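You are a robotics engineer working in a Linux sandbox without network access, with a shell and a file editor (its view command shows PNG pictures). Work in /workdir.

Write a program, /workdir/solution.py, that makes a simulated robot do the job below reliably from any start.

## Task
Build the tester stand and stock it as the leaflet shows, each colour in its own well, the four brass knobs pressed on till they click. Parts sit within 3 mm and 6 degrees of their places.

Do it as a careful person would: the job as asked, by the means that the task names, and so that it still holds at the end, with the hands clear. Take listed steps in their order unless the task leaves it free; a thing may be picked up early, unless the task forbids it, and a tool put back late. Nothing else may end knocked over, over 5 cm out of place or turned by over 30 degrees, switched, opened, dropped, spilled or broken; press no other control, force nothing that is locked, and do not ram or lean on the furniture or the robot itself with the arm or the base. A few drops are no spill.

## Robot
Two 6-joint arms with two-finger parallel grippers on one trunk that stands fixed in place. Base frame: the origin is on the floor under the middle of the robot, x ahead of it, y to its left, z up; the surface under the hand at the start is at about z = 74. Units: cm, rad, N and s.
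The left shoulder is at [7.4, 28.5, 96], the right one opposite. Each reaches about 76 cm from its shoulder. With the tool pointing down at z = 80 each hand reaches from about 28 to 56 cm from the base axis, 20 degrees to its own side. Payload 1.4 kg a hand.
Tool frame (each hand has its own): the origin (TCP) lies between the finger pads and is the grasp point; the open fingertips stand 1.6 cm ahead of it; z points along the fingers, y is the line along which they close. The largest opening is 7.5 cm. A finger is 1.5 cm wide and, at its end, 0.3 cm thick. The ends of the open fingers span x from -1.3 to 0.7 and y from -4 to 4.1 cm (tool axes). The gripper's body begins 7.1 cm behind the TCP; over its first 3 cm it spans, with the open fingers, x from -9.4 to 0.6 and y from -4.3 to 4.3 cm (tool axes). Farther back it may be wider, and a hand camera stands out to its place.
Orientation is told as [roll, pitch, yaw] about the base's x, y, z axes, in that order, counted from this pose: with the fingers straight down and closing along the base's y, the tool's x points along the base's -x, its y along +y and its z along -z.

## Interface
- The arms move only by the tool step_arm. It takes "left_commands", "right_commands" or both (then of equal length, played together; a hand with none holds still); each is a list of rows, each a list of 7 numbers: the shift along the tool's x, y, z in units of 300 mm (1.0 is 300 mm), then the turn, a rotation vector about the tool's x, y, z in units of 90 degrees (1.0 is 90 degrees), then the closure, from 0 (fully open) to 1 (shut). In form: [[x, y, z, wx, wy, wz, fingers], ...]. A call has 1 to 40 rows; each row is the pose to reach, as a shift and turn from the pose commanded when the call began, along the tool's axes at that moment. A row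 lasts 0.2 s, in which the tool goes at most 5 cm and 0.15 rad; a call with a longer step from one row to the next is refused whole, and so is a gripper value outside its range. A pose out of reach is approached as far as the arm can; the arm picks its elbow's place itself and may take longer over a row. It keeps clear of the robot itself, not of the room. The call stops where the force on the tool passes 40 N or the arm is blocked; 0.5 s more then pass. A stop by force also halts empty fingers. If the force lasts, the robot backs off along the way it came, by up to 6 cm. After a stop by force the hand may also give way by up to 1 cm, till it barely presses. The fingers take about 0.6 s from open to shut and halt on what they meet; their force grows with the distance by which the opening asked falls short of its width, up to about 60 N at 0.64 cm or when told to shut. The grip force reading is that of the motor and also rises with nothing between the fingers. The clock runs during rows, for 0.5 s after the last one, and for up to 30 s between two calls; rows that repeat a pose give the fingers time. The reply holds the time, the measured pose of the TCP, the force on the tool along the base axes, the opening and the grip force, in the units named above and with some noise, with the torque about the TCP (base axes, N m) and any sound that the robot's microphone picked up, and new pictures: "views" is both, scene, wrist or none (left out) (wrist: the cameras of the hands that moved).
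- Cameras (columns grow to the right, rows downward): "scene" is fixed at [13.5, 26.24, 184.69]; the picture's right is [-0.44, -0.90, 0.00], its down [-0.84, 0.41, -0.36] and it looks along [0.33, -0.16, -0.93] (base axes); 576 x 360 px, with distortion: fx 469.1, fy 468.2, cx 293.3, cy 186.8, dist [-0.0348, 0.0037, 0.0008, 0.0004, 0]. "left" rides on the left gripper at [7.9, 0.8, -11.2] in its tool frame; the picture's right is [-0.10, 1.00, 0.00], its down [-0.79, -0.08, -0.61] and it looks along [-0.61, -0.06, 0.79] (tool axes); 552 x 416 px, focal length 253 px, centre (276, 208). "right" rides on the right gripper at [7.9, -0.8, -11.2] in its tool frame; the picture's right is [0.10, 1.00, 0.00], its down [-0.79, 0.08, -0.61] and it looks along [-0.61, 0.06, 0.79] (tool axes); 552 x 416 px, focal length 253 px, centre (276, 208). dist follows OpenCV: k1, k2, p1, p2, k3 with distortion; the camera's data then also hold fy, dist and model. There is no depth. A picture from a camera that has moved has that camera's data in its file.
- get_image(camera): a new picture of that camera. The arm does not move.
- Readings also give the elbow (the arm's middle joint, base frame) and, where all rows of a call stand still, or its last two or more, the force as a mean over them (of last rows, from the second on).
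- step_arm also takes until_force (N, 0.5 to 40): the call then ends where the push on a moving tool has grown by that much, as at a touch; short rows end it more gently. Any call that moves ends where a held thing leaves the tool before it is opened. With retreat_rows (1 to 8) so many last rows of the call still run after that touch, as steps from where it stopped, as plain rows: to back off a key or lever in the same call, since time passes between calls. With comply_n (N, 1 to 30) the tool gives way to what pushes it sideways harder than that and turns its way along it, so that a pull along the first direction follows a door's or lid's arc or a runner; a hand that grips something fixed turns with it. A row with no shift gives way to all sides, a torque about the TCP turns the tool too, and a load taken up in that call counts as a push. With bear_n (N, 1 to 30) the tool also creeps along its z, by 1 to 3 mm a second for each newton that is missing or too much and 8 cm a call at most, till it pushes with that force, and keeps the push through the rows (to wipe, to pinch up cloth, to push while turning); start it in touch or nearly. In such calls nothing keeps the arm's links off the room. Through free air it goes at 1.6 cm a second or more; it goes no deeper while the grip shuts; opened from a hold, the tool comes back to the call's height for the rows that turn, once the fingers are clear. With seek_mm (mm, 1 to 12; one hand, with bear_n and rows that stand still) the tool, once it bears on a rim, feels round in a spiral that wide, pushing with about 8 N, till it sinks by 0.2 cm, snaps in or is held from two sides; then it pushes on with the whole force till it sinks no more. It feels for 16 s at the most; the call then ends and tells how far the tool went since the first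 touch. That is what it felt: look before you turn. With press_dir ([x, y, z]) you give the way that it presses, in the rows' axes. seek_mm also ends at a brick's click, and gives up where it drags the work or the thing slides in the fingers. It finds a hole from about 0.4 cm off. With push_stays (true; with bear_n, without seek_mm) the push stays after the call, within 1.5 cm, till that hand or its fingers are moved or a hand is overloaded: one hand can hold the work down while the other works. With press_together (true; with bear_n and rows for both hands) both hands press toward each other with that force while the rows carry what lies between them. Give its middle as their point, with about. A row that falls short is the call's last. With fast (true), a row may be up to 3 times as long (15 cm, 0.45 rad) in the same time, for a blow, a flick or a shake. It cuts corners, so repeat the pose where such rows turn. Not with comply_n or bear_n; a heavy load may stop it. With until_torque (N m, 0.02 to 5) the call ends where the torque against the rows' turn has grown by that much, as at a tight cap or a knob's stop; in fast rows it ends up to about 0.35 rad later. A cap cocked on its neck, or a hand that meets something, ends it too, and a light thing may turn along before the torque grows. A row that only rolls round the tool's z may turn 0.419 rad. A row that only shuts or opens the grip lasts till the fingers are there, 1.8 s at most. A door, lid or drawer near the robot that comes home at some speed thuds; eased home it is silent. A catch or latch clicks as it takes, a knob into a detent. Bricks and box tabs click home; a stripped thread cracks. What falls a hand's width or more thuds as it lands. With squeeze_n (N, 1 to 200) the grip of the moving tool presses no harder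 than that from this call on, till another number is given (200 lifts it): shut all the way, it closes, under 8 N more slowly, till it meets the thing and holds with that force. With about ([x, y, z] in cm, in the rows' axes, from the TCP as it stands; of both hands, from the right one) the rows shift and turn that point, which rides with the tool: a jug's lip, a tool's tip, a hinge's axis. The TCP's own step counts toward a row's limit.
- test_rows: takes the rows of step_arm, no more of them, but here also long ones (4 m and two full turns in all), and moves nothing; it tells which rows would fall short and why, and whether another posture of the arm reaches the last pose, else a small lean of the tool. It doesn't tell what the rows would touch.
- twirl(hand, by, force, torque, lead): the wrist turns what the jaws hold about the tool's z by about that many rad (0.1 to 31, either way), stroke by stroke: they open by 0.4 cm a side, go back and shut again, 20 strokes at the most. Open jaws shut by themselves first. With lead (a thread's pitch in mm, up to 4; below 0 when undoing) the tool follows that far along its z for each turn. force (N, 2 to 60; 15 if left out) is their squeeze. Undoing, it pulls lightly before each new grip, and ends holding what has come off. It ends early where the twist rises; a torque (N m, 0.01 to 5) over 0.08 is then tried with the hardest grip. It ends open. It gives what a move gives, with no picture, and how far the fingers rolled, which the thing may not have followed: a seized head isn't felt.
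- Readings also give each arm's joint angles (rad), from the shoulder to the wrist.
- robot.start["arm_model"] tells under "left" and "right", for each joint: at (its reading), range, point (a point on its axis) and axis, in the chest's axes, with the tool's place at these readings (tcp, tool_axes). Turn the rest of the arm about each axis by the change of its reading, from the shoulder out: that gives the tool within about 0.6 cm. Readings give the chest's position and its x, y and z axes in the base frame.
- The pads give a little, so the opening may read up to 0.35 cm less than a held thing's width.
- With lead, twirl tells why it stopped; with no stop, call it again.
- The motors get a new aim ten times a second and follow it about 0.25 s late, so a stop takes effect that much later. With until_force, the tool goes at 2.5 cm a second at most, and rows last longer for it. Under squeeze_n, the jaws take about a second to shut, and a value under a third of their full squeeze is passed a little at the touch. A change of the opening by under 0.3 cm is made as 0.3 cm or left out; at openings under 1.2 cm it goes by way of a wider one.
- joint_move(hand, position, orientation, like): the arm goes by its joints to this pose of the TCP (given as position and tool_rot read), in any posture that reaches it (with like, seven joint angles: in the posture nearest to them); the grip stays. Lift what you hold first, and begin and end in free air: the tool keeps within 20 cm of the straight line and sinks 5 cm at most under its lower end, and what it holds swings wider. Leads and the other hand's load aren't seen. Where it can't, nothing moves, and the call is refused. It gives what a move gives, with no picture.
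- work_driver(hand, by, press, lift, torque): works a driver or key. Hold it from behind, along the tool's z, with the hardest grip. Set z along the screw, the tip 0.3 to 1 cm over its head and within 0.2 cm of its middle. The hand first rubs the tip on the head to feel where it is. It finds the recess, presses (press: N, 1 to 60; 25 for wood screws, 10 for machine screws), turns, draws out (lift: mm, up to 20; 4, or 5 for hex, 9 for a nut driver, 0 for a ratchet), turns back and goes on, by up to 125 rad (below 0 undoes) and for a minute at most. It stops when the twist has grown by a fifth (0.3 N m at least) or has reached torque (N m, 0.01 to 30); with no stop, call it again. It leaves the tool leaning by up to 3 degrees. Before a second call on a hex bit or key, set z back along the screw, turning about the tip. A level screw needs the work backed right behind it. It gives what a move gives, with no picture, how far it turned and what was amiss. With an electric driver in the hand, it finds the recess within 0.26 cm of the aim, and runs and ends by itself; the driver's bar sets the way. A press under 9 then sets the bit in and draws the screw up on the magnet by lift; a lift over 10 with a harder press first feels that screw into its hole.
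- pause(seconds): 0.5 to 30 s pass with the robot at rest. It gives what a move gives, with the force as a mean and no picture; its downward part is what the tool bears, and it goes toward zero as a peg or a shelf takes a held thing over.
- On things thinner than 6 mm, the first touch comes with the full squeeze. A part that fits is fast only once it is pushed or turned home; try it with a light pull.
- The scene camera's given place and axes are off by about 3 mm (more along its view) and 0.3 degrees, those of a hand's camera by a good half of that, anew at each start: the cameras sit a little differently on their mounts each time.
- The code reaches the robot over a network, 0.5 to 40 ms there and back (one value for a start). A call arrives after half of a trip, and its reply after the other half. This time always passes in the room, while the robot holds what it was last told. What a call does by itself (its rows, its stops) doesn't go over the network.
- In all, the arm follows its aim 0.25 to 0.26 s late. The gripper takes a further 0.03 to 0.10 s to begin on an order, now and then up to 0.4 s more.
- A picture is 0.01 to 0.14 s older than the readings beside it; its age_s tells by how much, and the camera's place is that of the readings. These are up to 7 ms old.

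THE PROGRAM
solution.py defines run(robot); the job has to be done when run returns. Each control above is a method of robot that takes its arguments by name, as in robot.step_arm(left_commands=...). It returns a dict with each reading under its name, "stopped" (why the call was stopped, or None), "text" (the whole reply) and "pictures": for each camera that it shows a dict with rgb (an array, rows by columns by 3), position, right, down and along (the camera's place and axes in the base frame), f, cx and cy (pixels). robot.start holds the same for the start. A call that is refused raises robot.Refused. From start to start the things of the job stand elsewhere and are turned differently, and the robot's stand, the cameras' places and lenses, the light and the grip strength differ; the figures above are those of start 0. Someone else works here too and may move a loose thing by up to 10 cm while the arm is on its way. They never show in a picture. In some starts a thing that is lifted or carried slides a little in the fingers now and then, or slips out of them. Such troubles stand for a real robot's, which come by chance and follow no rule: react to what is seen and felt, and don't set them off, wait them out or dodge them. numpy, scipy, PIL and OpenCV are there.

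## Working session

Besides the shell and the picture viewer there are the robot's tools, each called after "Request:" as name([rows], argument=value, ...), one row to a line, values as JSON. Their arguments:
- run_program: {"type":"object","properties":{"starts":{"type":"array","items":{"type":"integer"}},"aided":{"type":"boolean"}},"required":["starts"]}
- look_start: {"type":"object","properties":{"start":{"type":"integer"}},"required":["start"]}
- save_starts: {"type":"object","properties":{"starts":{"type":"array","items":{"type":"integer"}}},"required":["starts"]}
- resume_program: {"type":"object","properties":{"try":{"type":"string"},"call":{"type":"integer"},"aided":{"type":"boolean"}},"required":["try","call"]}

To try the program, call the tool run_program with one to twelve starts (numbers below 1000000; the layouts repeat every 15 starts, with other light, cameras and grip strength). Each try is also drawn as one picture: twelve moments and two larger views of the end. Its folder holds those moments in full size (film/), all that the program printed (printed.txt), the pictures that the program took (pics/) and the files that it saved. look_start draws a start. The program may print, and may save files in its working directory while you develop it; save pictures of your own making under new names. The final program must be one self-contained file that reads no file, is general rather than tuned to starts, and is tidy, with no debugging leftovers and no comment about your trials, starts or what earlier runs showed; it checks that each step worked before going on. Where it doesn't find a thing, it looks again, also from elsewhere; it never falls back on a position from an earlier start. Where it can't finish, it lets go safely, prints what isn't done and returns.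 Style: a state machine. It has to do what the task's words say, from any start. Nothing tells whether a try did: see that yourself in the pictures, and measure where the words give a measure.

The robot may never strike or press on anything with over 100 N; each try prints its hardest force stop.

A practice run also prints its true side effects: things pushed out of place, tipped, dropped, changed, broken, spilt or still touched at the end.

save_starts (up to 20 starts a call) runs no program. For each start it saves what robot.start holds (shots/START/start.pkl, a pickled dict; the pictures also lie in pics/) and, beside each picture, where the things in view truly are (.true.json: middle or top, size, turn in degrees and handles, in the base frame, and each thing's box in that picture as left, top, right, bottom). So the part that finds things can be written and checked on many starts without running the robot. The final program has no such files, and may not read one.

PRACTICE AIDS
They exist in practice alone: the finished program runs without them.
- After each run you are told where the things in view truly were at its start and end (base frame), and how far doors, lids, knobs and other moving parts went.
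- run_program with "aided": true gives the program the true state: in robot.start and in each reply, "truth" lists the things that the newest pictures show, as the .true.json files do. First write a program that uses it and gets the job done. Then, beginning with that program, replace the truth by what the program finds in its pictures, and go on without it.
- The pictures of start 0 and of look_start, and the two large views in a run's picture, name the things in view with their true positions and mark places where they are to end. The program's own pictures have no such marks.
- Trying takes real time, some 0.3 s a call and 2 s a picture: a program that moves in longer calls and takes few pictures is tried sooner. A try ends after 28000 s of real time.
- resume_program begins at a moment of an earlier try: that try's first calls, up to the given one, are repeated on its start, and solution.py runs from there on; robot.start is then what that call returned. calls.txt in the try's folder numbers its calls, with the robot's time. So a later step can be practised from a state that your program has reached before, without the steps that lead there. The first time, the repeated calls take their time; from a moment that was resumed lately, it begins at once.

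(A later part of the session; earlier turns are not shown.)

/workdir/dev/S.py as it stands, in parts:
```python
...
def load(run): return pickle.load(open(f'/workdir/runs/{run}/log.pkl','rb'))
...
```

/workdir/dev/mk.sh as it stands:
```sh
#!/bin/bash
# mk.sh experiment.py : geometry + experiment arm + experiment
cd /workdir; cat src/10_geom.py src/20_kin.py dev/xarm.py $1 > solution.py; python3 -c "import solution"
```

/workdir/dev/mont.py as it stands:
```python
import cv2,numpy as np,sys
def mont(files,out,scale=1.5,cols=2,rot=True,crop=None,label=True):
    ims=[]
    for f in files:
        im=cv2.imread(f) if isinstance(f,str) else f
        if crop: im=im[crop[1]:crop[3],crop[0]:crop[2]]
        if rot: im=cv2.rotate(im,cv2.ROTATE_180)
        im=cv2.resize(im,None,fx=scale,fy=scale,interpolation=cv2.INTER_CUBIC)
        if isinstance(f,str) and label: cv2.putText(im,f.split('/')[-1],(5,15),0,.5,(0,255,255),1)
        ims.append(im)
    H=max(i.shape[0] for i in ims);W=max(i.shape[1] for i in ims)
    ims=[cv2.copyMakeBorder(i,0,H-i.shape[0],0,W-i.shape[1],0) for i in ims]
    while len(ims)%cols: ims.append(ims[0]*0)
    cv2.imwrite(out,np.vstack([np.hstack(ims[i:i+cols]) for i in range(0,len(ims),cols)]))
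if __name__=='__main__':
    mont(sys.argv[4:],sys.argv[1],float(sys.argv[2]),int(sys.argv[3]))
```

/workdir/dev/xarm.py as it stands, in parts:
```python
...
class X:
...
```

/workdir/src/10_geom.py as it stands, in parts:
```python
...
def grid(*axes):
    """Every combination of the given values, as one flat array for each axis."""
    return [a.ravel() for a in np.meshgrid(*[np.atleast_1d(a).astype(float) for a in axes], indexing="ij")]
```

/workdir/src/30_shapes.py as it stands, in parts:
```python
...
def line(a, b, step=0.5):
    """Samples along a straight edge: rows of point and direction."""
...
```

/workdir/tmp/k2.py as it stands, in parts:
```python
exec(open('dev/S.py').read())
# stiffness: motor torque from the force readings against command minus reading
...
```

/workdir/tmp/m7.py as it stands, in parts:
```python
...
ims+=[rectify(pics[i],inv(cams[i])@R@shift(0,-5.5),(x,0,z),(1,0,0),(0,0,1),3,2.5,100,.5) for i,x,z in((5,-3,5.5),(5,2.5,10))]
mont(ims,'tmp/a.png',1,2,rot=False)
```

Request:
run_program(starts=[0,1,2,3,4,5,6,7,8,9,10,11], aided=true)

```text
start 0: the program ran to its end; ended at 85 s after 79 calls; force stops 0; side effects: none; picture: runs/007_start0/film.png
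truly, at the start (base frame, cm): tester stand base middle [49.2, 1.0, 75.2], turned -96.0 degrees; stepped side panel middle [67.6, 29.9, 80.2], turned -75.0 degrees; stepped side panel middle [69.1, 24.6, 80.2], turned -75.0 degrees; plain shelf middle [32.0, 34.4, 74.7], turned -88.0 degrees; slotted shelf middle [52.0, 38.5, 74.7], turned -90.0 degrees; name board middle [63.4, 39.4, 80.6], turned -75.0 degrees; pink tester middle [46.4, -25.6, 78.1], turned 110.0 degrees; purple tester middle [37.1, -19.7, 78.1], turned -57.0 degrees; red tester middle [45.3, -32.1, 78.1], turned 172.0 degrees; green tester middle [37.8, -32.4, 78.1], turned 36.0 degrees; orange tester middle [48.3, -19.7, 78.1], turned 53.0 degrees; blue tester middle [36.7, -25.5, 78.1], turned -30.0 degrees; blotter holder middle [58.7, -21.5, 78.8], turned -91.0 degrees; blotter holder middle [58.6, -26.0, 78.8], turned -91.0 degrees; blotter holder middle [58.6, -30.5, 78.8], turned -91.0 degrees; blotter holder middle [58.5, -35.0, 78.8], turned -91.0 degrees
truly, at the end (base frame, cm): tester stand base middle [49.2, 1.0, 75.2], turned -96.0 degrees; stepped side panel middle [67.6, 29.9, 80.2], turned -75.0 degrees; stepped side panel middle [69.1, 24.6, 80.2], turned -75.0 degrees; plain shelf middle [32.0, 34.4, 74.7], turned -88.0 degrees; slotted shelf middle [52.0, 38.5, 74.7], turned -90.0 degrees; name board middle [63.4, 39.4, 80.6], turned -75.0 degrees; pink tester middle [46.4, -25.6, 78.1], turned 110.0 degrees; purple tester middle [37.1, -19.7, 78.1], turned -57.0 degrees; red tester middle [45.3, -32.1, 78.1], turned 172.0 degrees; green tester middle [37.8, -32.4, 78.1], turned 36.0 degrees; orange tester middle [48.3, -19.7, 78.1], turned 53.0 degrees; blue tester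 middle [36.7, -25.5, 78.1], turned -30.0 degrees; blotter holder middle [58.7, -21.5, 78.8], turned -91.0 degrees; blotter holder middle [58.6, -26.0, 78.8], turned -91.0 degrees; blotter holder middle [58.6, -30.5, 78.8], turned -91.0 degrees; blotter holder middle [58.5, -35.0, 78.8], turned -91.0 degrees

start 1: the program ran to its end; ended at 83 s after 79 calls; force stops 0; side effects: none; picture: runs/007_start1/film.png
truly, at the start (base frame, cm): tester stand base middle [49.9, -9.6, 75.2], turned -90.0 degrees; stepped side panel middle [62.5, 21.3, 80.2], turned -102.0 degrees; stepped side panel middle [61.4, 15.9, 80.2], turned -102.0 degrees; plain shelf middle [33.6, 26.1, 74.7], turned -63.0 degrees; slotted shelf middle [49.3, 24.5, 74.7], turned -86.0 degrees; name board middle [63.1, 31.6, 80.6], turned -102.0 degrees; pink tester middle [47.2, -36.9, 78.1], turned 98.0 degrees; purple tester middle [36.3, -21.9, 78.1], turned -87.0 degrees; red tester middle [49.5, -45.6, 78.1], turned 176.0 degrees; green tester middle [32.5, -34.5, 78.1], turned 31.0 degrees; orange tester middle [34.0, -28.7, 78.1], turned 46.0 degrees; blue tester middle [27.1, -23.9, 78.1], turned -60.0 degrees; blotter holder middle [61.9, -33.2, 78.8], turned -100.0 degrees; blotter holder middle [61.2, -37.6, 78.8], turned -100.0 degrees; blotter holder middle [60.4, -42.0, 78.8], turned -100.0 degrees; blotter holder middle [59.6, -46.5, 78.8], turned -100.0 degrees
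truly, at the end (base frame, cm): tester stand base middle [49.9, -9.6, 75.2], turned -90.0 degrees; stepped side panel middle [62.5, 21.3, 80.2], turned -102.0 degrees; stepped side panel middle [61.4, 15.9, 80.2], turned -102.0 degrees; plain shelf middle [33.6, 26.1, 74.7], turned -63.0 degrees; slotted shelf middle [49.3, 24.5, 74.7], turned -86.0 degrees; name board middle [63.1, 31.6, 80.6], turned -102.0 degrees; pink tester middle [47.2, -36.9, 78.1], turned 98.0 degrees; purple tester middle [36.3, -21.9, 78.1], turned -87.0 degrees; red tester middle [49.5, -45.6, 78.1], turned 176.0 degrees; green tester middle [32.5, -34.5, 78.1], turned 31.0 degrees; orange tester middle [34.0, -28.7, 78.1], turned 46.0 degrees; blue tester middle [27.1, -23.9, 78.1], turned -60.0 degrees; blotter holder middle [61.9, -33.2, 78.8], turned -100.0 degrees; blotter holder middle [61.2, -37.6, 78.8], turned -100.0 degrees; blotter holder middle [60.4, -42.0, 78.8], turned -100.0 degrees; blotter holder middle [59.6, -46.5, 78.8], turned -100.0 degrees

start 2: the program ran to its end; ended at 85 s after 79 calls; force stops 0; side effects: none; picture: runs/007_start2/film.png
truly, at the start (base frame, cm): tester stand base middle [46.2, 0.9, 75.2], turned -83.0 degrees; stepped side panel middle [63.9, 29.4, 80.2], turned -79.0 degrees; stepped side panel middle [65.0, 24.0, 80.2], turned -79.0 degrees; plain shelf middle [28.4, 34.0, 74.7], turned -118.0 degrees; slotted shelf middle [49.0, 36.6, 74.7], turned -90.0 degrees; name board middle [60.5, 39.2, 80.6], turned -79.0 degrees; pink tester middle [48.1, -25.4, 78.1], turned 112.0 degrees; purple tester middle [33.4, -20.3, 78.1], turned -86.0 degrees; red tester middle [51.2, -36.9, 78.1], turned -168.0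 degrees; green tester middle [29.4, -32.5, 78.1], turned -13.0 degrees; orange tester middle [48.1, -19.2, 78.1], turned 75.0 degrees; blue tester middle [41.6, -22.1, 78.1], turned -40.0 degrees; blotter holder middle [61.4, -21.6, 78.8], turned -87.0 degrees; blotter holder middle [61.6, -26.1, 78.8], turned -87.0 degrees; blotter holder middle [61.9, -30.6, 78.8], turned -87.0 degrees; blotter holder middle [62.2, -35.1, 78.8], turned -87.0 degrees
truly, at the end (base frame, cm): tester stand base middle [46.2, 0.9, 75.2], turned -83.0 degrees; stepped side panel middle [63.9, 29.4, 80.2], turned -79.0 degrees; stepped side panel middle [65.0, 24.0, 80.2], turned -79.0 degrees; plain shelf middle [28.4, 34.0, 74.7], turned -118.0 degrees; slotted shelf middle [49.0, 36.6, 74.7], turned -90.0 degrees; name board middle [60.5, 39.2, 80.6], turned -79.0 degrees; pink tester middle [48.1, -25.4, 78.1], turned 112.0 degrees; purple tester middle [33.4, -20.3, 78.1], turned -86.0 degrees; red tester middle [51.2, -36.9, 78.1], turned -168.0 degrees; green tester middle [29.4, -32.5, 78.1], turned -13.0 degrees; orange tester middle [48.1, -19.2, 78.1], turned 75.0 degrees; blue tester middle [41.6, -22.1, 78.1], turned -40.0 degrees; blotter holder middle [61.4, -21.6, 78.8], turned -87.0 degrees; blotter holder middle [61.6, -26.1, 78.8], turned -87.0 degrees; blotter holder middle [61.9, -30.6, 78.8], turned -87.0 degrees; blotter holder middle [62.2, -35.1, 78.8], turned -87.0 degrees

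start 3: the program ran to its end; ended at 86 s after 79 calls; force stops 0; side effects: none; picture: runs/007_start3/film.png
truly, at the start (base frame, cm): tester stand base middle [50.6, -7.6, 75.2], turned -92.0 degrees; stepped side panel middle [67.1, 17.4, 80.2], turned -80.0 degrees; stepped side panel middle [68.1, 12.0, 80.2], turned -80.0 degrees; plain shelf middle [34.5, 25.5, 74.7], turned -117.0 degrees; slotted shelf middle [50.6, 27.0, 74.7], turned -80.0 degrees; name board middle [63.9, 27.3, 80.6], turned -80.0 degrees; pink tester middle [48.7, -35.1, 78.1], turned 96.0 degrees; purple tester middle [34.3, -22.8, 78.1], turned -94.0 degrees; red tester middle [46.3, -42.0, 78.1], turned 165.0 degrees; green tester middle [28.6, -36.4, 78.1], turned -14.0 degrees; orange tester middle [45.6, -27.8, 78.1], turned 64.0 degrees; blue tester middle [42.9, -35.8, 78.1], turned -68.0 degrees; blotter holder middle [58.9, -32.3, 78.8], turned -88.0 degrees; blotter holder middle [59.0, -36.8, 78.8], turned -88.0 degrees; blotter holder middle [59.2, -41.3, 78.8], turned -88.0 degrees; blotter holder middle [59.3, -45.8, 78.8], turned -88.0 degrees
truly, at the end (base frame, cm): tester stand base middle [50.6, -7.6, 75.2], turned -92.0 degrees; stepped side panel middle [67.1, 17.4, 80.2], turned -80.0 degrees; stepped side panel middle [68.1, 12.0, 80.2], turned -80.0 degrees; plain shelf middle [34.5, 25.5, 74.7], turned -117.0 degrees; slotted shelf middle [50.6, 27.0, 74.7], turned -80.0 degrees; name board middle [63.9, 27.3, 80.6], turned -80.0 degrees; pink tester middle [48.7, -35.1, 78.1], turned 96.0 degrees; purple tester middle [34.3, -22.8, 78.1], turned -94.0 degrees; red tester middle [46.3, -42.0, 78.1], turned 165.0 degrees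; green tester middle [28.6, -36.4, 78.1], turned -14.0 degrees; orange tester middle [45.6, -27.8, 78.1], turned 64.0 degrees; blue tester middle [42.9, -35.8, 78.1], turned -68.0 degrees; blotter holder middle [58.9, -32.3, 78.8], turned -88.0 degrees; blotter holder middle [59.0, -36.8, 78.8], turned -88.0 degrees; blotter holder middle [59.2, -41.3, 78.8], turned -88.0 degrees; blotter holder middle [59.3, -45.8, 78.8], turned -88.0 degrees

start 4: the program ran to its end; ended at 85 s after 79 calls; force stops 0; side effects: none; picture: runs/007_start4/film.png
truly, at the start (base frame, cm): tester stand base middle [48.7, -2.8, 75.2], turned -83.0 degrees; stepped side panel middle [70.9, 24.3, 80.2], turned -71.0 degrees; stepped side panel middle [72.8, 19.1, 80.2], turned -71.0 degrees; plain shelf middle [39.9, 32.1, 74.7], turned -99.0 degrees; slotted shelf middle [51.3, 30.6, 74.7], turned -94.0 degrees; name board middle [66.1, 33.5, 80.6], turned -71.0 degrees; pink tester middle [34.8, -23.6, 78.1], turned 103.0 degrees; purple tester middle [39.9, -24.8, 78.1], turned -84.0 degrees; red tester middle [49.3, -32.7, 78.1], turned 173.0 degrees; green tester middle [31.2, -35.2, 78.1], turned -4.0 degrees; orange tester middle [51.5, -27.0, 78.1], turned 51.0 degrees; blue tester middle [37.8, -31.7, 78.1], turned -13.0 degrees; blotter holder middle [62.0, -27.1, 78.8], turned -86.0 degrees; blotter holder middle [62.3, -31.6, 78.8], turned -86.0 degrees; blotter holder middle [62.6, -36.1, 78.8], turned -86.0 degrees; blotter holder middle [62.9, -40.6, 78.8], turned -86.0 degrees
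truly, at the end (base frame, cm): tester stand base middle [48.7, -2.8, 75.2], turned -83.0 degrees; stepped side panel middle [70.9, 24.3, 80.2], turned -71.0 degrees; stepped side panel middle [72.8, 19.1, 80.2], turned -71.0 degrees; plain shelf middle [39.9, 32.1, 74.7], turned -99.0 degrees; slotted shelf middle [51.3, 30.6, 74.7], turned -94.0 degrees; name board middle [66.1, 33.5, 80.6], turned -71.0 degrees; pink tester middle [34.8, -23.6, 78.1], turned 103.0 degrees; purple tester middle [39.9, -24.8, 78.1], turned -84.0 degrees; red tester middle [49.3, -32.7, 78.1], turned 173.0 degrees; green tester middle [31.2, -35.2, 78.1], turned -4.0 degrees; orange tester middle [51.5, -27.0, 78.1], turned 51.0 degrees; blue tester middle [37.8, -31.7, 78.1], turned -13.0 degrees; blotter holder middle [62.0, -27.1, 78.8], turned -86.0 degrees; blotter holder middle [62.3, -31.6, 78.8], turned -86.0 degrees; blotter holder middle [62.6, -36.1, 78.8], turned -86.0 degrees; blotter holder middle [62.9, -40.6, 78.8], turned -86.0 degrees

start 5: the program ran to its end; ended at 82 s after 79 calls; force stops 0; side effects: none; picture: runs/007_start5/film.png
truly, at the start (base frame, cm): tester stand base middle [52.6, -3.5, 75.2], turned -86.0 degrees; stepped side panel middle [68.7, 24.1, 80.2], turned -67.0 degrees; stepped side panel middle [70.9, 19.0, 80.2], turned -67.0 degrees; plain shelf middle [31.6, 19.2, 74.7], turned -93.0 degrees; slotted shelf middle [49.1, 28.6, 74.7], turned -89.0 degrees; name board middle [63.3, 32.9, 80.6], turned -67.0 degrees; pink tester middle [46.8, -30.1, 78.1], turned 127.0 degrees; purple tester middle [31.4, -20.6, 78.1], turned -100.0 degrees; red tester middle [47.6, -38.5, 78.1], turned 154.0 degrees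; green tester middle [37.2, -24.4, 78.1], turned 22.0 degrees; orange tester middle [46.7, -24.3, 78.1], turned 66.0 degrees; blue tester middle [31.9, -31.6, 78.1], turned -19.0 degrees; blotter holder middle [62.6, -25.7, 78.8], turned -110.0 degrees; blotter holder middle [61.0, -29.9, 78.8], turned -110.0 degrees; blotter holder middle [59.5, -34.1, 78.8], turned -110.0 degrees; blotter holder middle [58.0, -38.3, 78.8], turned -110.0 degrees
truly, at the end (base frame, cm): tester stand base middle [52.6, -3.5, 75.2], turned -86.0 degrees; stepped side panel middle [68.7, 24.1, 80.2], turned -67.0 degrees; stepped side panel middle [70.9, 19.0, 80.2], turned -67.0 degrees; plain shelf middle [31.6, 19.2, 74.7], turned -93.0 degrees; slotted shelf middle [49.1, 28.6, 74.7], turned -89.0 degrees; name board middle [63.3, 32.9, 80.6], turned -67.0 degrees; pink tester middle [46.8, -30.1, 78.1], turned 127.0 degrees; purple tester middle [31.4, -20.6, 78.1], turned -100.0 degrees; red tester middle [47.6, -38.5, 78.1], turned 154.0 degrees; green tester middle [37.2, -24.4, 78.1], turned 22.0 degrees; orange tester middle [46.7, -24.3, 78.1], turned 66.0 degrees; blue tester middle [31.9, -31.6, 78.1], turned -19.0 degrees; blotter holder middle [62.6, -25.7, 78.8], turned -110.0 degrees; blotter holder middle [61.0, -29.9, 78.8], turned -110.0 degrees; blotter holder middle [59.5, -34.1, 78.8], turned -110.0 degrees; blotter holder middle [58.0, -38.3, 78.8], turned -110.0 degrees

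start 6: the program ran to its end; ended at 83 s after 79 calls; force stops 0; side effects: none; picture: runs/007_start6/film.png
truly, at the start (base frame, cm): tester stand base middle [45.4, -2.8, 75.2], turned -91.0 degrees; stepped side panel middle [64.0, 20.0, 80.2], turned -91.0 degrees; stepped side panel middle [63.9, 14.5, 80.2], turned -91.0 degrees; plain shelf middle [35.9, 31.2, 74.7], turned -100.0 degrees; slotted shelf middle [51.8, 34.0, 74.7], turned -87.0 degrees; name board middle [62.6, 30.3, 80.6], turned -91.0 degrees; pink tester middle [47.0, -29.7, 78.1], turned 108.0 degrees; purple tester middle [33.3, -22.3, 78.1], turned -101.0 degrees; red tester middle [45.7, -38.5, 78.1], turned 172.0 degrees; green tester middle [33.6, -38.2, 78.1], turned -11.0 degrees; orange tester middle [40.7, -24.4, 78.1], turned 84.0 degrees; blue tester middle [40.0, -30.4, 78.1], turned -36.0 degrees; blotter holder middle [58.2, -26.8, 78.8], turned -79.0 degrees; blotter holder middle [59.0, -31.3, 78.8], turned -79.0 degrees; blotter holder middle [59.9, -35.7, 78.8], turned -79.0 degrees; blotter holder middle [60.8, -40.1, 78.8], turned -79.0 degrees
truly, at the end (base frame, cm): tester stand base middle [45.4, -2.8, 75.2], turned -91.0 degrees; stepped side panel middle [64.0, 20.0, 80.2], turned -91.0 degrees; stepped side panel middle [63.9, 14.5, 80.2], turned -91.0 degrees; plain shelf middle [35.9, 31.2, 74.7], turned -100.0 degrees; slotted shelf middle [51.8, 34.0, 74.7], turned -87.0 degrees; name board middle [62.6, 30.3, 80.6], turned -91.0 degrees; pink tester middle [47.0, -29.7, 78.1], turned 108.0 degrees; purple tester middle [33.3, -22.3, 78.1], turned -101.0 degrees; red tester middle [45.7, -38.5, 78.1], turned 172.0 degrees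; green tester middle [33.6, -38.2, 78.1], turned -11.0 degrees; orange tester middle [40.7, -24.4, 78.1], turned 84.0 degrees; blue tester middle [40.0, -30.4, 78.1], turned -36.0 degrees; blotter holder middle [58.2, -26.8, 78.8], turned -79.0 degrees; blotter holder middle [59.0, -31.3, 78.8], turned -79.0 degrees; blotter holder middle [59.9, -35.7, 78.8], turned -79.0 degrees; blotter holder middle [60.8, -40.1, 78.8], turned -79.0 degrees

start 7: the program ran to its end; ended at 88 s after 79 calls; force stops 0; side effects: none; picture: runs/007_start7/film.png
truly, at the start (base frame, cm): tester stand base middle [46.2, 0.6, 75.2], turned -95.0 degrees; stepped side panel middle [68.5, 28.6, 80.2], turned -93.0 degrees; stepped side panel middle [68.2, 23.1, 80.2], turned -93.0 degrees; plain shelf middle [36.3, 38.0, 74.7], turned -113.0 degrees; slotted shelf middle [54.2, 37.6, 74.7], turned -100.0 degrees; name board middle [67.5, 39.0, 80.6], turned -93.0 degrees; pink tester middle [47.4, -25.8, 78.1], turned 106.0 degrees; purple tester middle [34.4, -20.6, 78.1], turned -75.0 degrees; red tester middle [47.8, -31.9, 78.1], turned 162.0 degrees; green tester middle [29.2, -29.1, 78.1], turned 6.0 degrees; orange tester middle [43.6, -19.4, 78.1], turned 89.0 degrees; blue tester middle [41.7, -30.2, 78.1], turned -40.0 degrees; blotter holder middle [58.5, -20.5, 78.8], turned -81.0 degrees; blotter holder middle [59.2, -24.9, 78.8], turned -81.0 degrees; blotter holder middle [59.9, -29.4, 78.8], turned -81.0 degrees; blotter holder middle [60.6, -33.8, 78.8], turned -81.0 degrees
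truly, at the end (base frame, cm): tester stand base middle [46.2, 0.6, 75.2], turned -95.0 degrees; stepped side panel middle [68.5, 28.6, 80.2], turned -93.0 degrees; stepped side panel middle [68.2, 23.1, 80.2], turned -93.0 degrees; plain shelf middle [36.3, 38.0, 74.7], turned -113.0 degrees; slotted shelf middle [54.2, 37.6, 74.7], turned -100.0 degrees; name board middle [67.5, 39.0, 80.6], turned -93.0 degrees; pink tester middle [47.4, -25.8, 78.1], turned 106.0 degrees; purple tester middle [34.4, -20.6, 78.1], turned -75.0 degrees; red tester middle [47.8, -31.9, 78.1], turned 162.0 degrees; green tester middle [29.2, -29.1, 78.1], turned 6.0 degrees; orange tester middle [43.6, -19.4, 78.1], turned 89.0 degrees; blue tester middle [41.7, -30.2, 78.1], turned -40.0 degrees; blotter holder middle [58.5, -20.5, 78.8], turned -81.0 degrees; blotter holder middle [59.2, -24.9, 78.8], turned -81.0 degrees; blotter holder middle [59.9, -29.4, 78.8], turned -81.0 degrees; blotter holder middle [60.6, -33.8, 78.8], turned -81.0 degrees

start 8: the program ran to its end; ended at 82 s after 79 calls; force stops 0; side effects: none; picture: runs/007_start8/film.png
truly, at the start (base frame, cm): tester stand base middle [47.0, -8.1, 75.2], turned -87.0 degrees; stepped side panel middle [65.0, 20.3, 80.2], turned -77.0 degrees; stepped side panel middle [66.3, 14.9, 80.2], turned -77.0 degrees; plain shelf middle [34.5, 26.2, 74.7], turned -99.0 degrees; slotted shelf middle [48.3, 27.9, 74.7], turned -91.0 degrees; name board middle [61.3, 30.0, 80.6], turned -77.0 degrees; pink tester middle [48.9, -35.4, 78.1], turned 99.0 degrees; purple tester middle [32.1, -23.4, 78.1], turned -58.0 degrees; red tester middle [48.7, -41.5, 78.1], turned -162.0 degrees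; green tester middle [28.0, -32.1, 78.1], turned 39.0 degrees; orange tester middle [41.7, -28.1, 78.1], turned 82.0 degrees; blue tester middle [39.5, -35.4, 78.1], turned -34.0 degrees; blotter holder middle [62.3, -29.3, 78.8], turned -85.0 degrees; blotter holder middle [62.6, -33.8, 78.8], turned -85.0 degrees; blotter holder middle [63.0, -38.2, 78.8], turned -85.0 degrees; blotter holder middle [63.4, -42.7, 78.8], turned -85.0 degrees
truly, at the end (base frame, cm): tester stand base middle [47.0, -8.1, 75.2], turned -87.0 degrees; stepped side panel middle [65.0, 20.3, 80.2], turned -77.0 degrees; stepped side panel middle [66.3, 14.9, 80.2], turned -77.0 degrees; plain shelf middle [34.5, 26.2, 74.7], turned -99.0 degrees; slotted shelf middle [48.3, 27.9, 74.7], turned -91.0 degrees; name board middle [61.3, 30.0, 80.6], turned -77.0 degrees; pink tester middle [48.9, -35.4, 78.1], turned 99.0 degrees; purple tester middle [32.1, -23.4, 78.1], turned -58.0 degrees; red tester middle [48.7, -41.5, 78.1], turned -162.0 degrees; green tester middle [28.0, -32.1, 78.1], turned 39.0 degrees; orange tester middle [41.7, -28.1, 78.1], turned 82.0 degrees; blue tester middle [39.5, -35.4, 78.1], turned -34.0 degrees; blotter holder middle [62.3, -29.3, 78.8], turned -85.0 degrees; blotter holder middle [62.6, -33.8, 78.8], turned -85.0 degrees; blotter holder middle [63.0, -38.2, 78.8], turned -85.0 degrees; blotter holder middle [63.4, -42.7, 78.8], turned -85.0 degrees

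start 9: the program ran to its end; ended at 83 s after 79 calls; force stops 0; side effects: none; picture: runs/007_start9/film.png
truly, at the start (base frame, cm): tester stand base middle [45.5, -4.2, 75.2], turned -93.0 degrees; stepped side panel middle [65.5, 22.8, 80.2], turned -89.0 degrees; stepped side panel middle [65.7, 17.3, 80.2], turned -89.0 degrees; plain shelf middle [34.5, 32.1, 74.7], turned -110.0 degrees; slotted shelf middle [51.6, 28.2, 74.7], turned -80.0 degrees; name board middle [63.8, 33.1, 80.6], turned -89.0 degrees; pink tester middle [46.8, -30.0, 78.1], turned 112.0 degrees; purple tester middle [35.2, -24.7, 78.1], turned -90.0 degrees; red tester middle [47.8, -37.7, 78.1], turned 161.0 degrees; green tester middle [40.7, -36.6, 78.1], turned 7.0 degrees; orange tester middle [47.6, -23.9, 78.1], turned 50.0 degrees; blue tester middle [29.3, -19.4, 78.1], turned -74.0 degrees; blotter holder middle [61.6, -28.5, 78.8], turned -102.0 degrees; blotter holder middle [60.6, -32.9, 78.8], turned -102.0 degrees; blotter holder middle [59.7, -37.4, 78.8], turned -102.0 degrees; blotter holder middle [58.8, -41.8, 78.8], turned -102.0 degrees
truly, at the end (base frame, cm): tester stand base middle [45.5, -4.2, 75.2], turned -93.0 degrees; stepped side panel middle [65.5, 22.8, 80.2], turned -89.0 degrees; stepped side panel middle [65.7, 17.3, 80.2], turned -89.0 degrees; plain shelf middle [34.5, 32.1, 74.7], turned -110.0 degrees; slotted shelf middle [51.6, 28.2, 74.7], turned -80.0 degrees; name board middle [63.8, 33.1, 80.6], turned -89.0 degrees; pink tester middle [46.8, -30.0, 78.1], turned 112.0 degrees; purple tester middle [35.2, -24.7, 78.1], turned -90.0 degrees; red tester middle [47.8, -37.7, 78.1], turned 161.0 degrees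; green tester middle [40.7, -36.6, 78.1], turned 7.0 degrees; orange tester middle [47.6, -23.9, 78.1], turned 50.0 degrees; blue tester middle [29.3, -19.4, 78.1], turned -74.0 degrees; blotter holder middle [61.6, -28.5, 78.8], turned -102.0 degrees; blotter holder middle [60.6, -32.9, 78.8], turned -102.0 degrees; blotter holder middle [59.7, -37.4, 78.8], turned -102.0 degrees; blotter holder middle [58.8, -41.8, 78.8], turned -102.0 degrees

start 10: the program ran to its end; ended at 84 s after 79 calls; force stops 0; side effects: none; picture: runs/007_start10/film.png
truly, at the start (base frame, cm): tester stand base middle [47.6, -3.8, 75.2], turned -96.0 degrees; stepped side panel middle [72.5, 19.9, 80.2], turned -88.0 degrees; stepped side panel middle [72.6, 14.4, 80.2], turned -88.0 degrees; plain shelf middle [37.0, 30.0, 74.7], turned -72.0 degrees; slotted shelf middle [55.8, 31.8, 74.7], turned -98.0 degrees; name board middle [70.6, 30.1, 80.6], turned -88.0 degrees; pink tester middle [47.8, -31.6, 78.1], turned 116.0 degrees; purple tester middle [31.0, -20.9, 78.1], turned -73.0 degrees; red tester middle [34.0, -38.6, 78.1], turned 168.0 degrees; green tester middle [31.6, -32.3, 78.1], turned -2.0 degrees; orange tester middle [43.8, -23.8, 78.1], turned 37.0 degrees; blue tester middle [41.0, -33.9, 78.1], turned -35.0 degrees; blotter holder middle [59.6, -24.1, 78.8], turned -84.0 degrees; blotter holder middle [60.1, -28.6, 78.8], turned -84.0 degrees; blotter holder middle [60.6, -33.1, 78.8], turned -84.0 degrees; blotter holder middle [61.1, -37.5, 78.8], turned -84.0 degrees
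truly, at the end (base frame, cm): tester stand base middle [47.6, -3.8, 75.2], turned -96.0 degrees; stepped side panel middle [72.5, 19.9, 80.2], turned -88.0 degrees; stepped side panel middle [72.6, 14.4, 80.2], turned -88.0 degrees; plain shelf middle [37.0, 30.0, 74.7], turned -72.0 degrees; slotted shelf middle [55.8, 31.8, 74.7], turned -98.0 degrees; name board middle [70.6, 30.1, 80.6], turned -88.0 degrees; pink tester middle [47.8, -31.6, 78.1], turned 116.0 degrees; purple tester middle [31.0, -20.9, 78.1], turned -73.0 degrees; red tester middle [34.0, -38.6, 78.1], turned 168.0 degrees; green tester middle [31.6, -32.3, 78.1], turned -2.0 degrees; orange tester middle [43.8, -23.8, 78.1], turned 37.0 degrees; blue tester middle [41.0, -33.9, 78.1], turned -35.0 degrees; blotter holder middle [59.6, -24.1, 78.8], turned -84.0 degrees; blotter holder middle [60.1, -28.6, 78.8], turned -84.0 degrees; blotter holder middle [60.6, -33.1, 78.8], turned -84.0 degrees; blotter holder middle [61.1, -37.5, 78.8], turned -84.0 degrees

start 11: the program ran to its end; ended at 83 s after 79 calls; force stops 0; side effects: none; picture: runs/007_start11/film.png
truly, at the start (base frame, cm): tester stand base middle [51.4, -8.1, 75.2], turned -94.0 degrees; stepped side panel middle [66.8, 18.0, 80.2], turned -87.0 degrees; stepped side panel middle [67.1, 12.5, 80.2], turned -87.0 degrees; plain shelf middle [31.0, 23.4, 74.7], turned -107.0 degrees; slotted shelf middle [49.6, 26.6, 74.7], turned -87.0 degrees; name board middle [64.7, 28.2, 80.6], turned -87.0 degrees; pink tester middle [46.4, -35.6, 78.1], turned 120.0 degrees; purple tester middle [36.9, -30.2, 78.1], turned -89.0 degrees; red tester middle [50.3, -46.6, 78.1], turned 180.0 degrees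; green tester middle [30.0, -31.1, 78.1], turned 16.0 degrees; orange tester middle [48.6, -29.1, 78.1], turned 81.0 degrees; blue tester middle [27.3, -23.1, 78.1], turned -3.0 degrees; blotter holder middle [62.9, -33.3, 78.8], turned -97.0 degrees; blotter holder middle [62.4, -37.8, 78.8], turned -97.0 degrees; blotter holder middle [61.8, -42.2, 78.8], turned -97.0 degrees; blotter holder middle [61.3, -46.7, 78.8], turned -97.0 degrees
truly, at the end (base frame, cm): tester stand base middle [51.4, -8.1, 75.2], turned -94.0 degrees; stepped side panel middle [66.8, 18.0, 80.2], turned -87.0 degrees; stepped side panel middle [67.1, 12.5, 80.2], turned -87.0 degrees; plain shelf middle [31.0, 23.4, 74.7], turned -107.0 degrees; slotted shelf middle [49.6, 26.6, 74.7], turned -87.0 degrees; name board middle [64.7, 28.2, 80.6], turned -87.0 degrees; pink tester middle [46.4, -35.6, 78.1], turned 120.0 degrees; purple tester middle [36.9, -30.2, 78.1], turned -89.0 degrees; red tester middle [50.3, -46.6, 78.1], turned 180.0 degrees; green tester middle [30.0, -31.1, 78.1], turned 16.0 degrees; orange tester middle [48.6, -29.1, 78.1], turned 81.0 degrees; blue tester middle [27.3, -23.1, 78.1], turned -3.0 degrees; blotter holder middle [62.9, -33.3, 78.8], turned -97.0 degrees; blotter holder middle [62.4, -37.8, 78.8], turned -97.0 degrees; blotter holder middle [61.8, -42.2, 78.8], turned -97.0 degrees; blotter holder middle [61.3, -46.7, 78.8], turned -97.0 degrees
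```

```bash
cd /workdir
cat > tmp/j1.py <<'E'
exec(open('dev/S.py').read())
import matplotlib; matplotlib.use('Agg'); import matplotlib.pyplot as plt
fig,ax=plt.subplots(4,6,figsize=(22,13))
for row,(st,side) in enumerate(((0,'left'),(0,'right'),(3,'left'),(5,'right'))):
    L=load(f'007_start{st}'); k=[i for i,l in enumerate(L) if l['tag']=='jog']
    ask=np.array([L[i]['c'][side]-L[i-1]['q'][side] for i in k])*1e3; mv=np.array([L[i]['q'][side]-L[i-1]['q'][side] for i in k])*1e3
    for j in range(6): ax[row,j].plot(ask[:,j],mv[:,j],'.'); ax[row,j].grid(); ax[row,j].set_title(f'{st} {side} j{j} q={L[k[0]]["q"][side][j]:.2f}')
plt.tight_layout(); plt.savefig('tmp/a.png',dpi=80)
E
python3 tmp/j1.py
```

```text
Traceback (most recent call last):
  File "/workdir/tmp/j1.py", line 2, in <module>
    import matplotlib; matplotlib.use('Agg'); import matplotlib.pyplot as plt
    ^^^^^^^^^^^^^^^^^
ModuleNotFoundError: No module named 'matplotlib'
```

View /workdir/tmp/a.png

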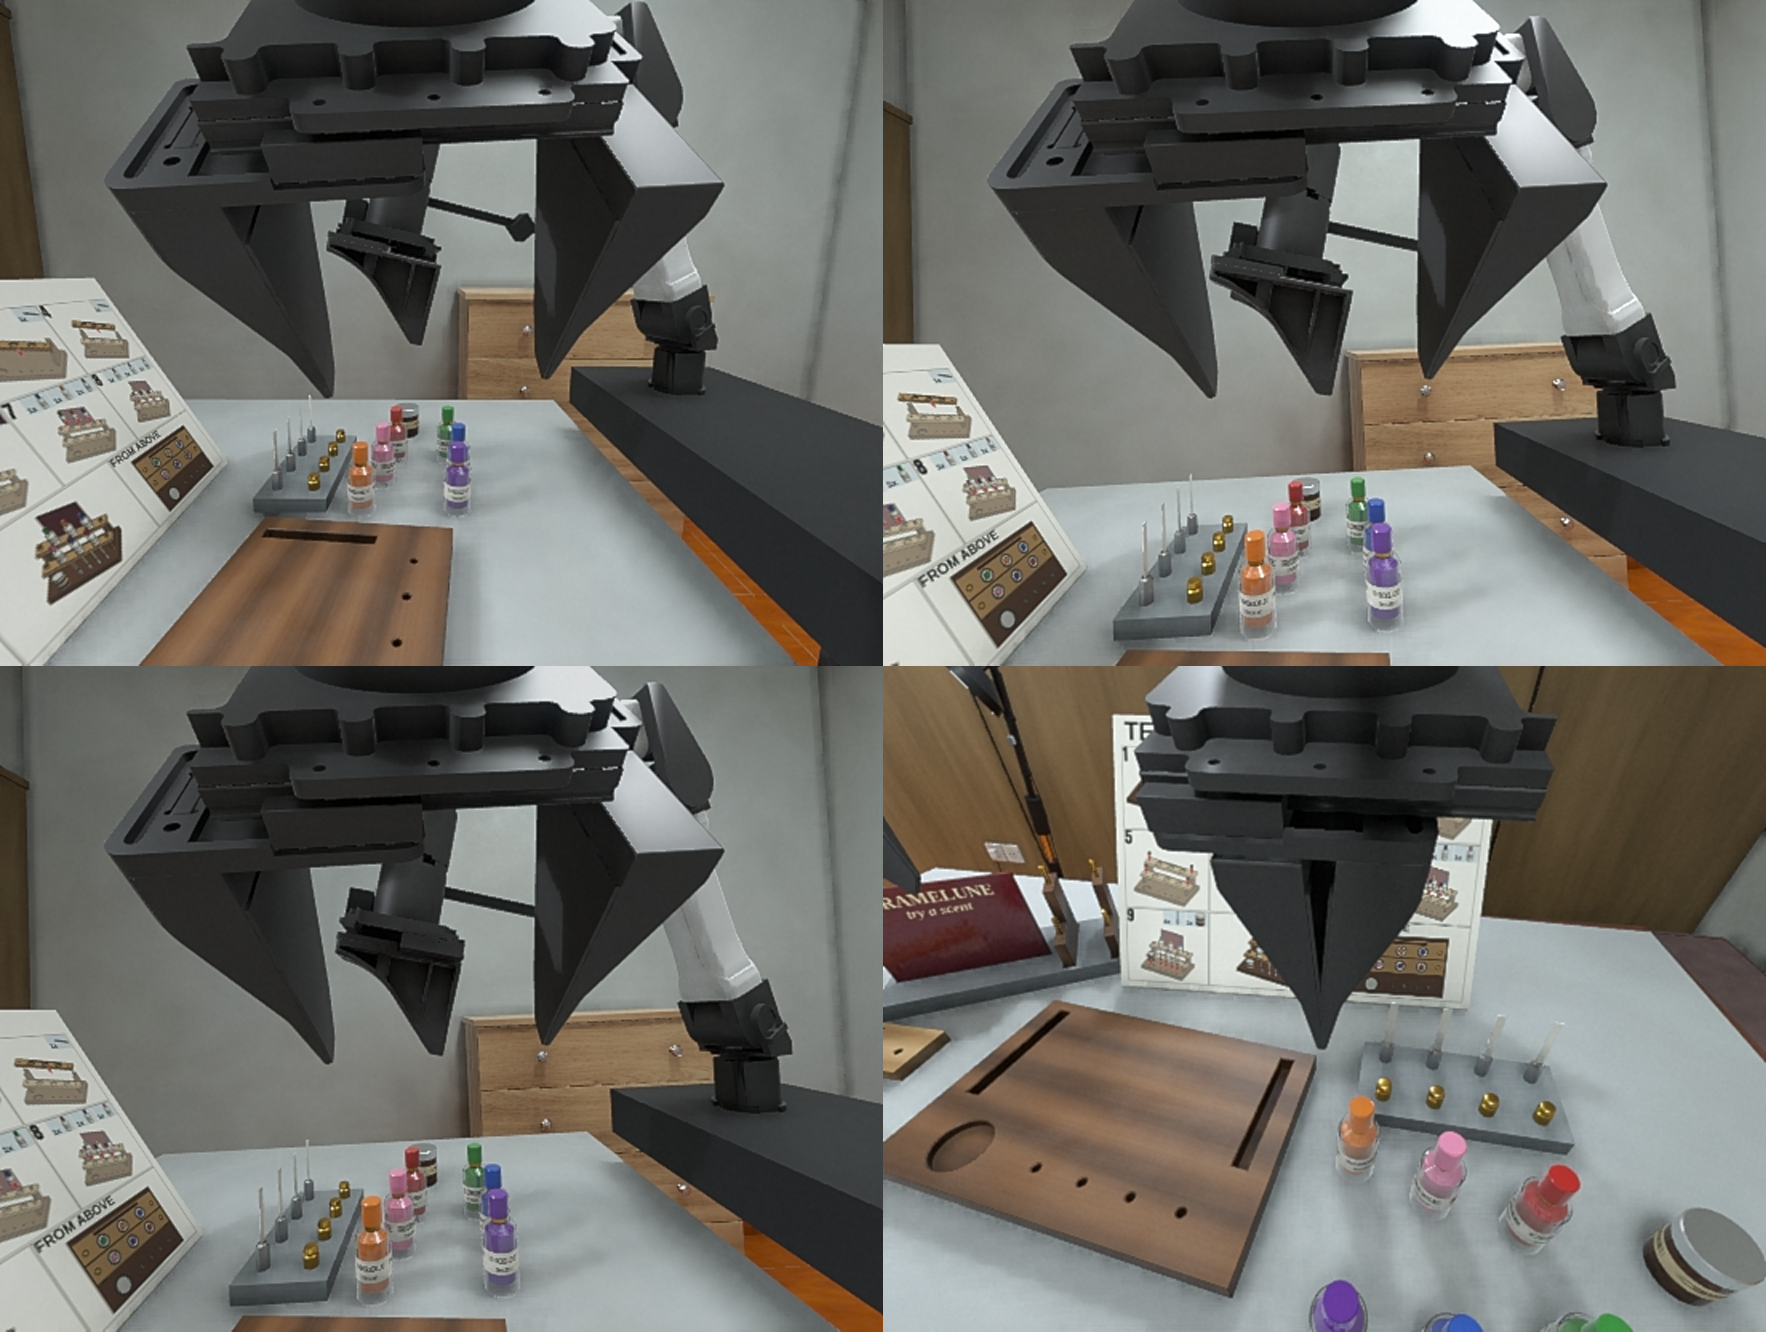

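```bash
cd /workdir && cat >> dev/S.py <<'E'
def plot(series,xr,yr,title='',w=300,h=260,gs=10):
    im=np.full((h,w,3),255,np.uint8); X=lambda x:int((x-xr[0])/(xr[1]-xr[0])*w); Y=lambda y:int((yr[1]-y)/(yr[1]-yr[0])*h)
    for g in np.arange(-100,101)*gs: c=(0,0,0) if g==0 else (220,220,220); cv2.line(im,(X(g),0),(X(g),h),c); cv2.line(im,(0,Y(g)),(w,Y(g)),c)
    for (xs,ys),c in zip(series,[(200,0,0),(0,0,220),(0,150,0),(200,0,200)]*5):
        for x,y in zip(xs,ys): cv2.circle(im,(X(x),Y(y)),2,c,-1)
    cv2.putText(im,title,(3,12),0,.45,(0,0,0)); cv2.rectangle(im,(0,0),(w-1,h-1),0); return im
E
cat > tmp/j1.py <<'E'
exec(open('dev/S.py').read())
ims=[]
for row,(st,side) in enumerate(((0,'left'),(0,'right'),(3,'left'),(5,'right'))):
    L=load(f'007_start{st}'); k=[i for i,l in enumerate(L) if l['tag']=='jog']
    ask=np.array([L[i]['c'][side]-L[i-1]['q'][side] for i in k])*1e3; mv=np.array([L[i]['q'][side]-L[i-1]['q'][side] for i in k])*1e3
    for j in range(6): m=[20,50,35,30,30,30][j]; ims.append(plot([(ask[:,j],mv[:,j])],(-m,m),(-m*.7,m*.7),f'{st} {side} j{j} q={L[k[0]]["q"][side][j]:.2f}'))
mont(ims,'tmp/a.png',1,6,rot=False)
E
python3 tmp/j1.py
```

```text
(no output)
```

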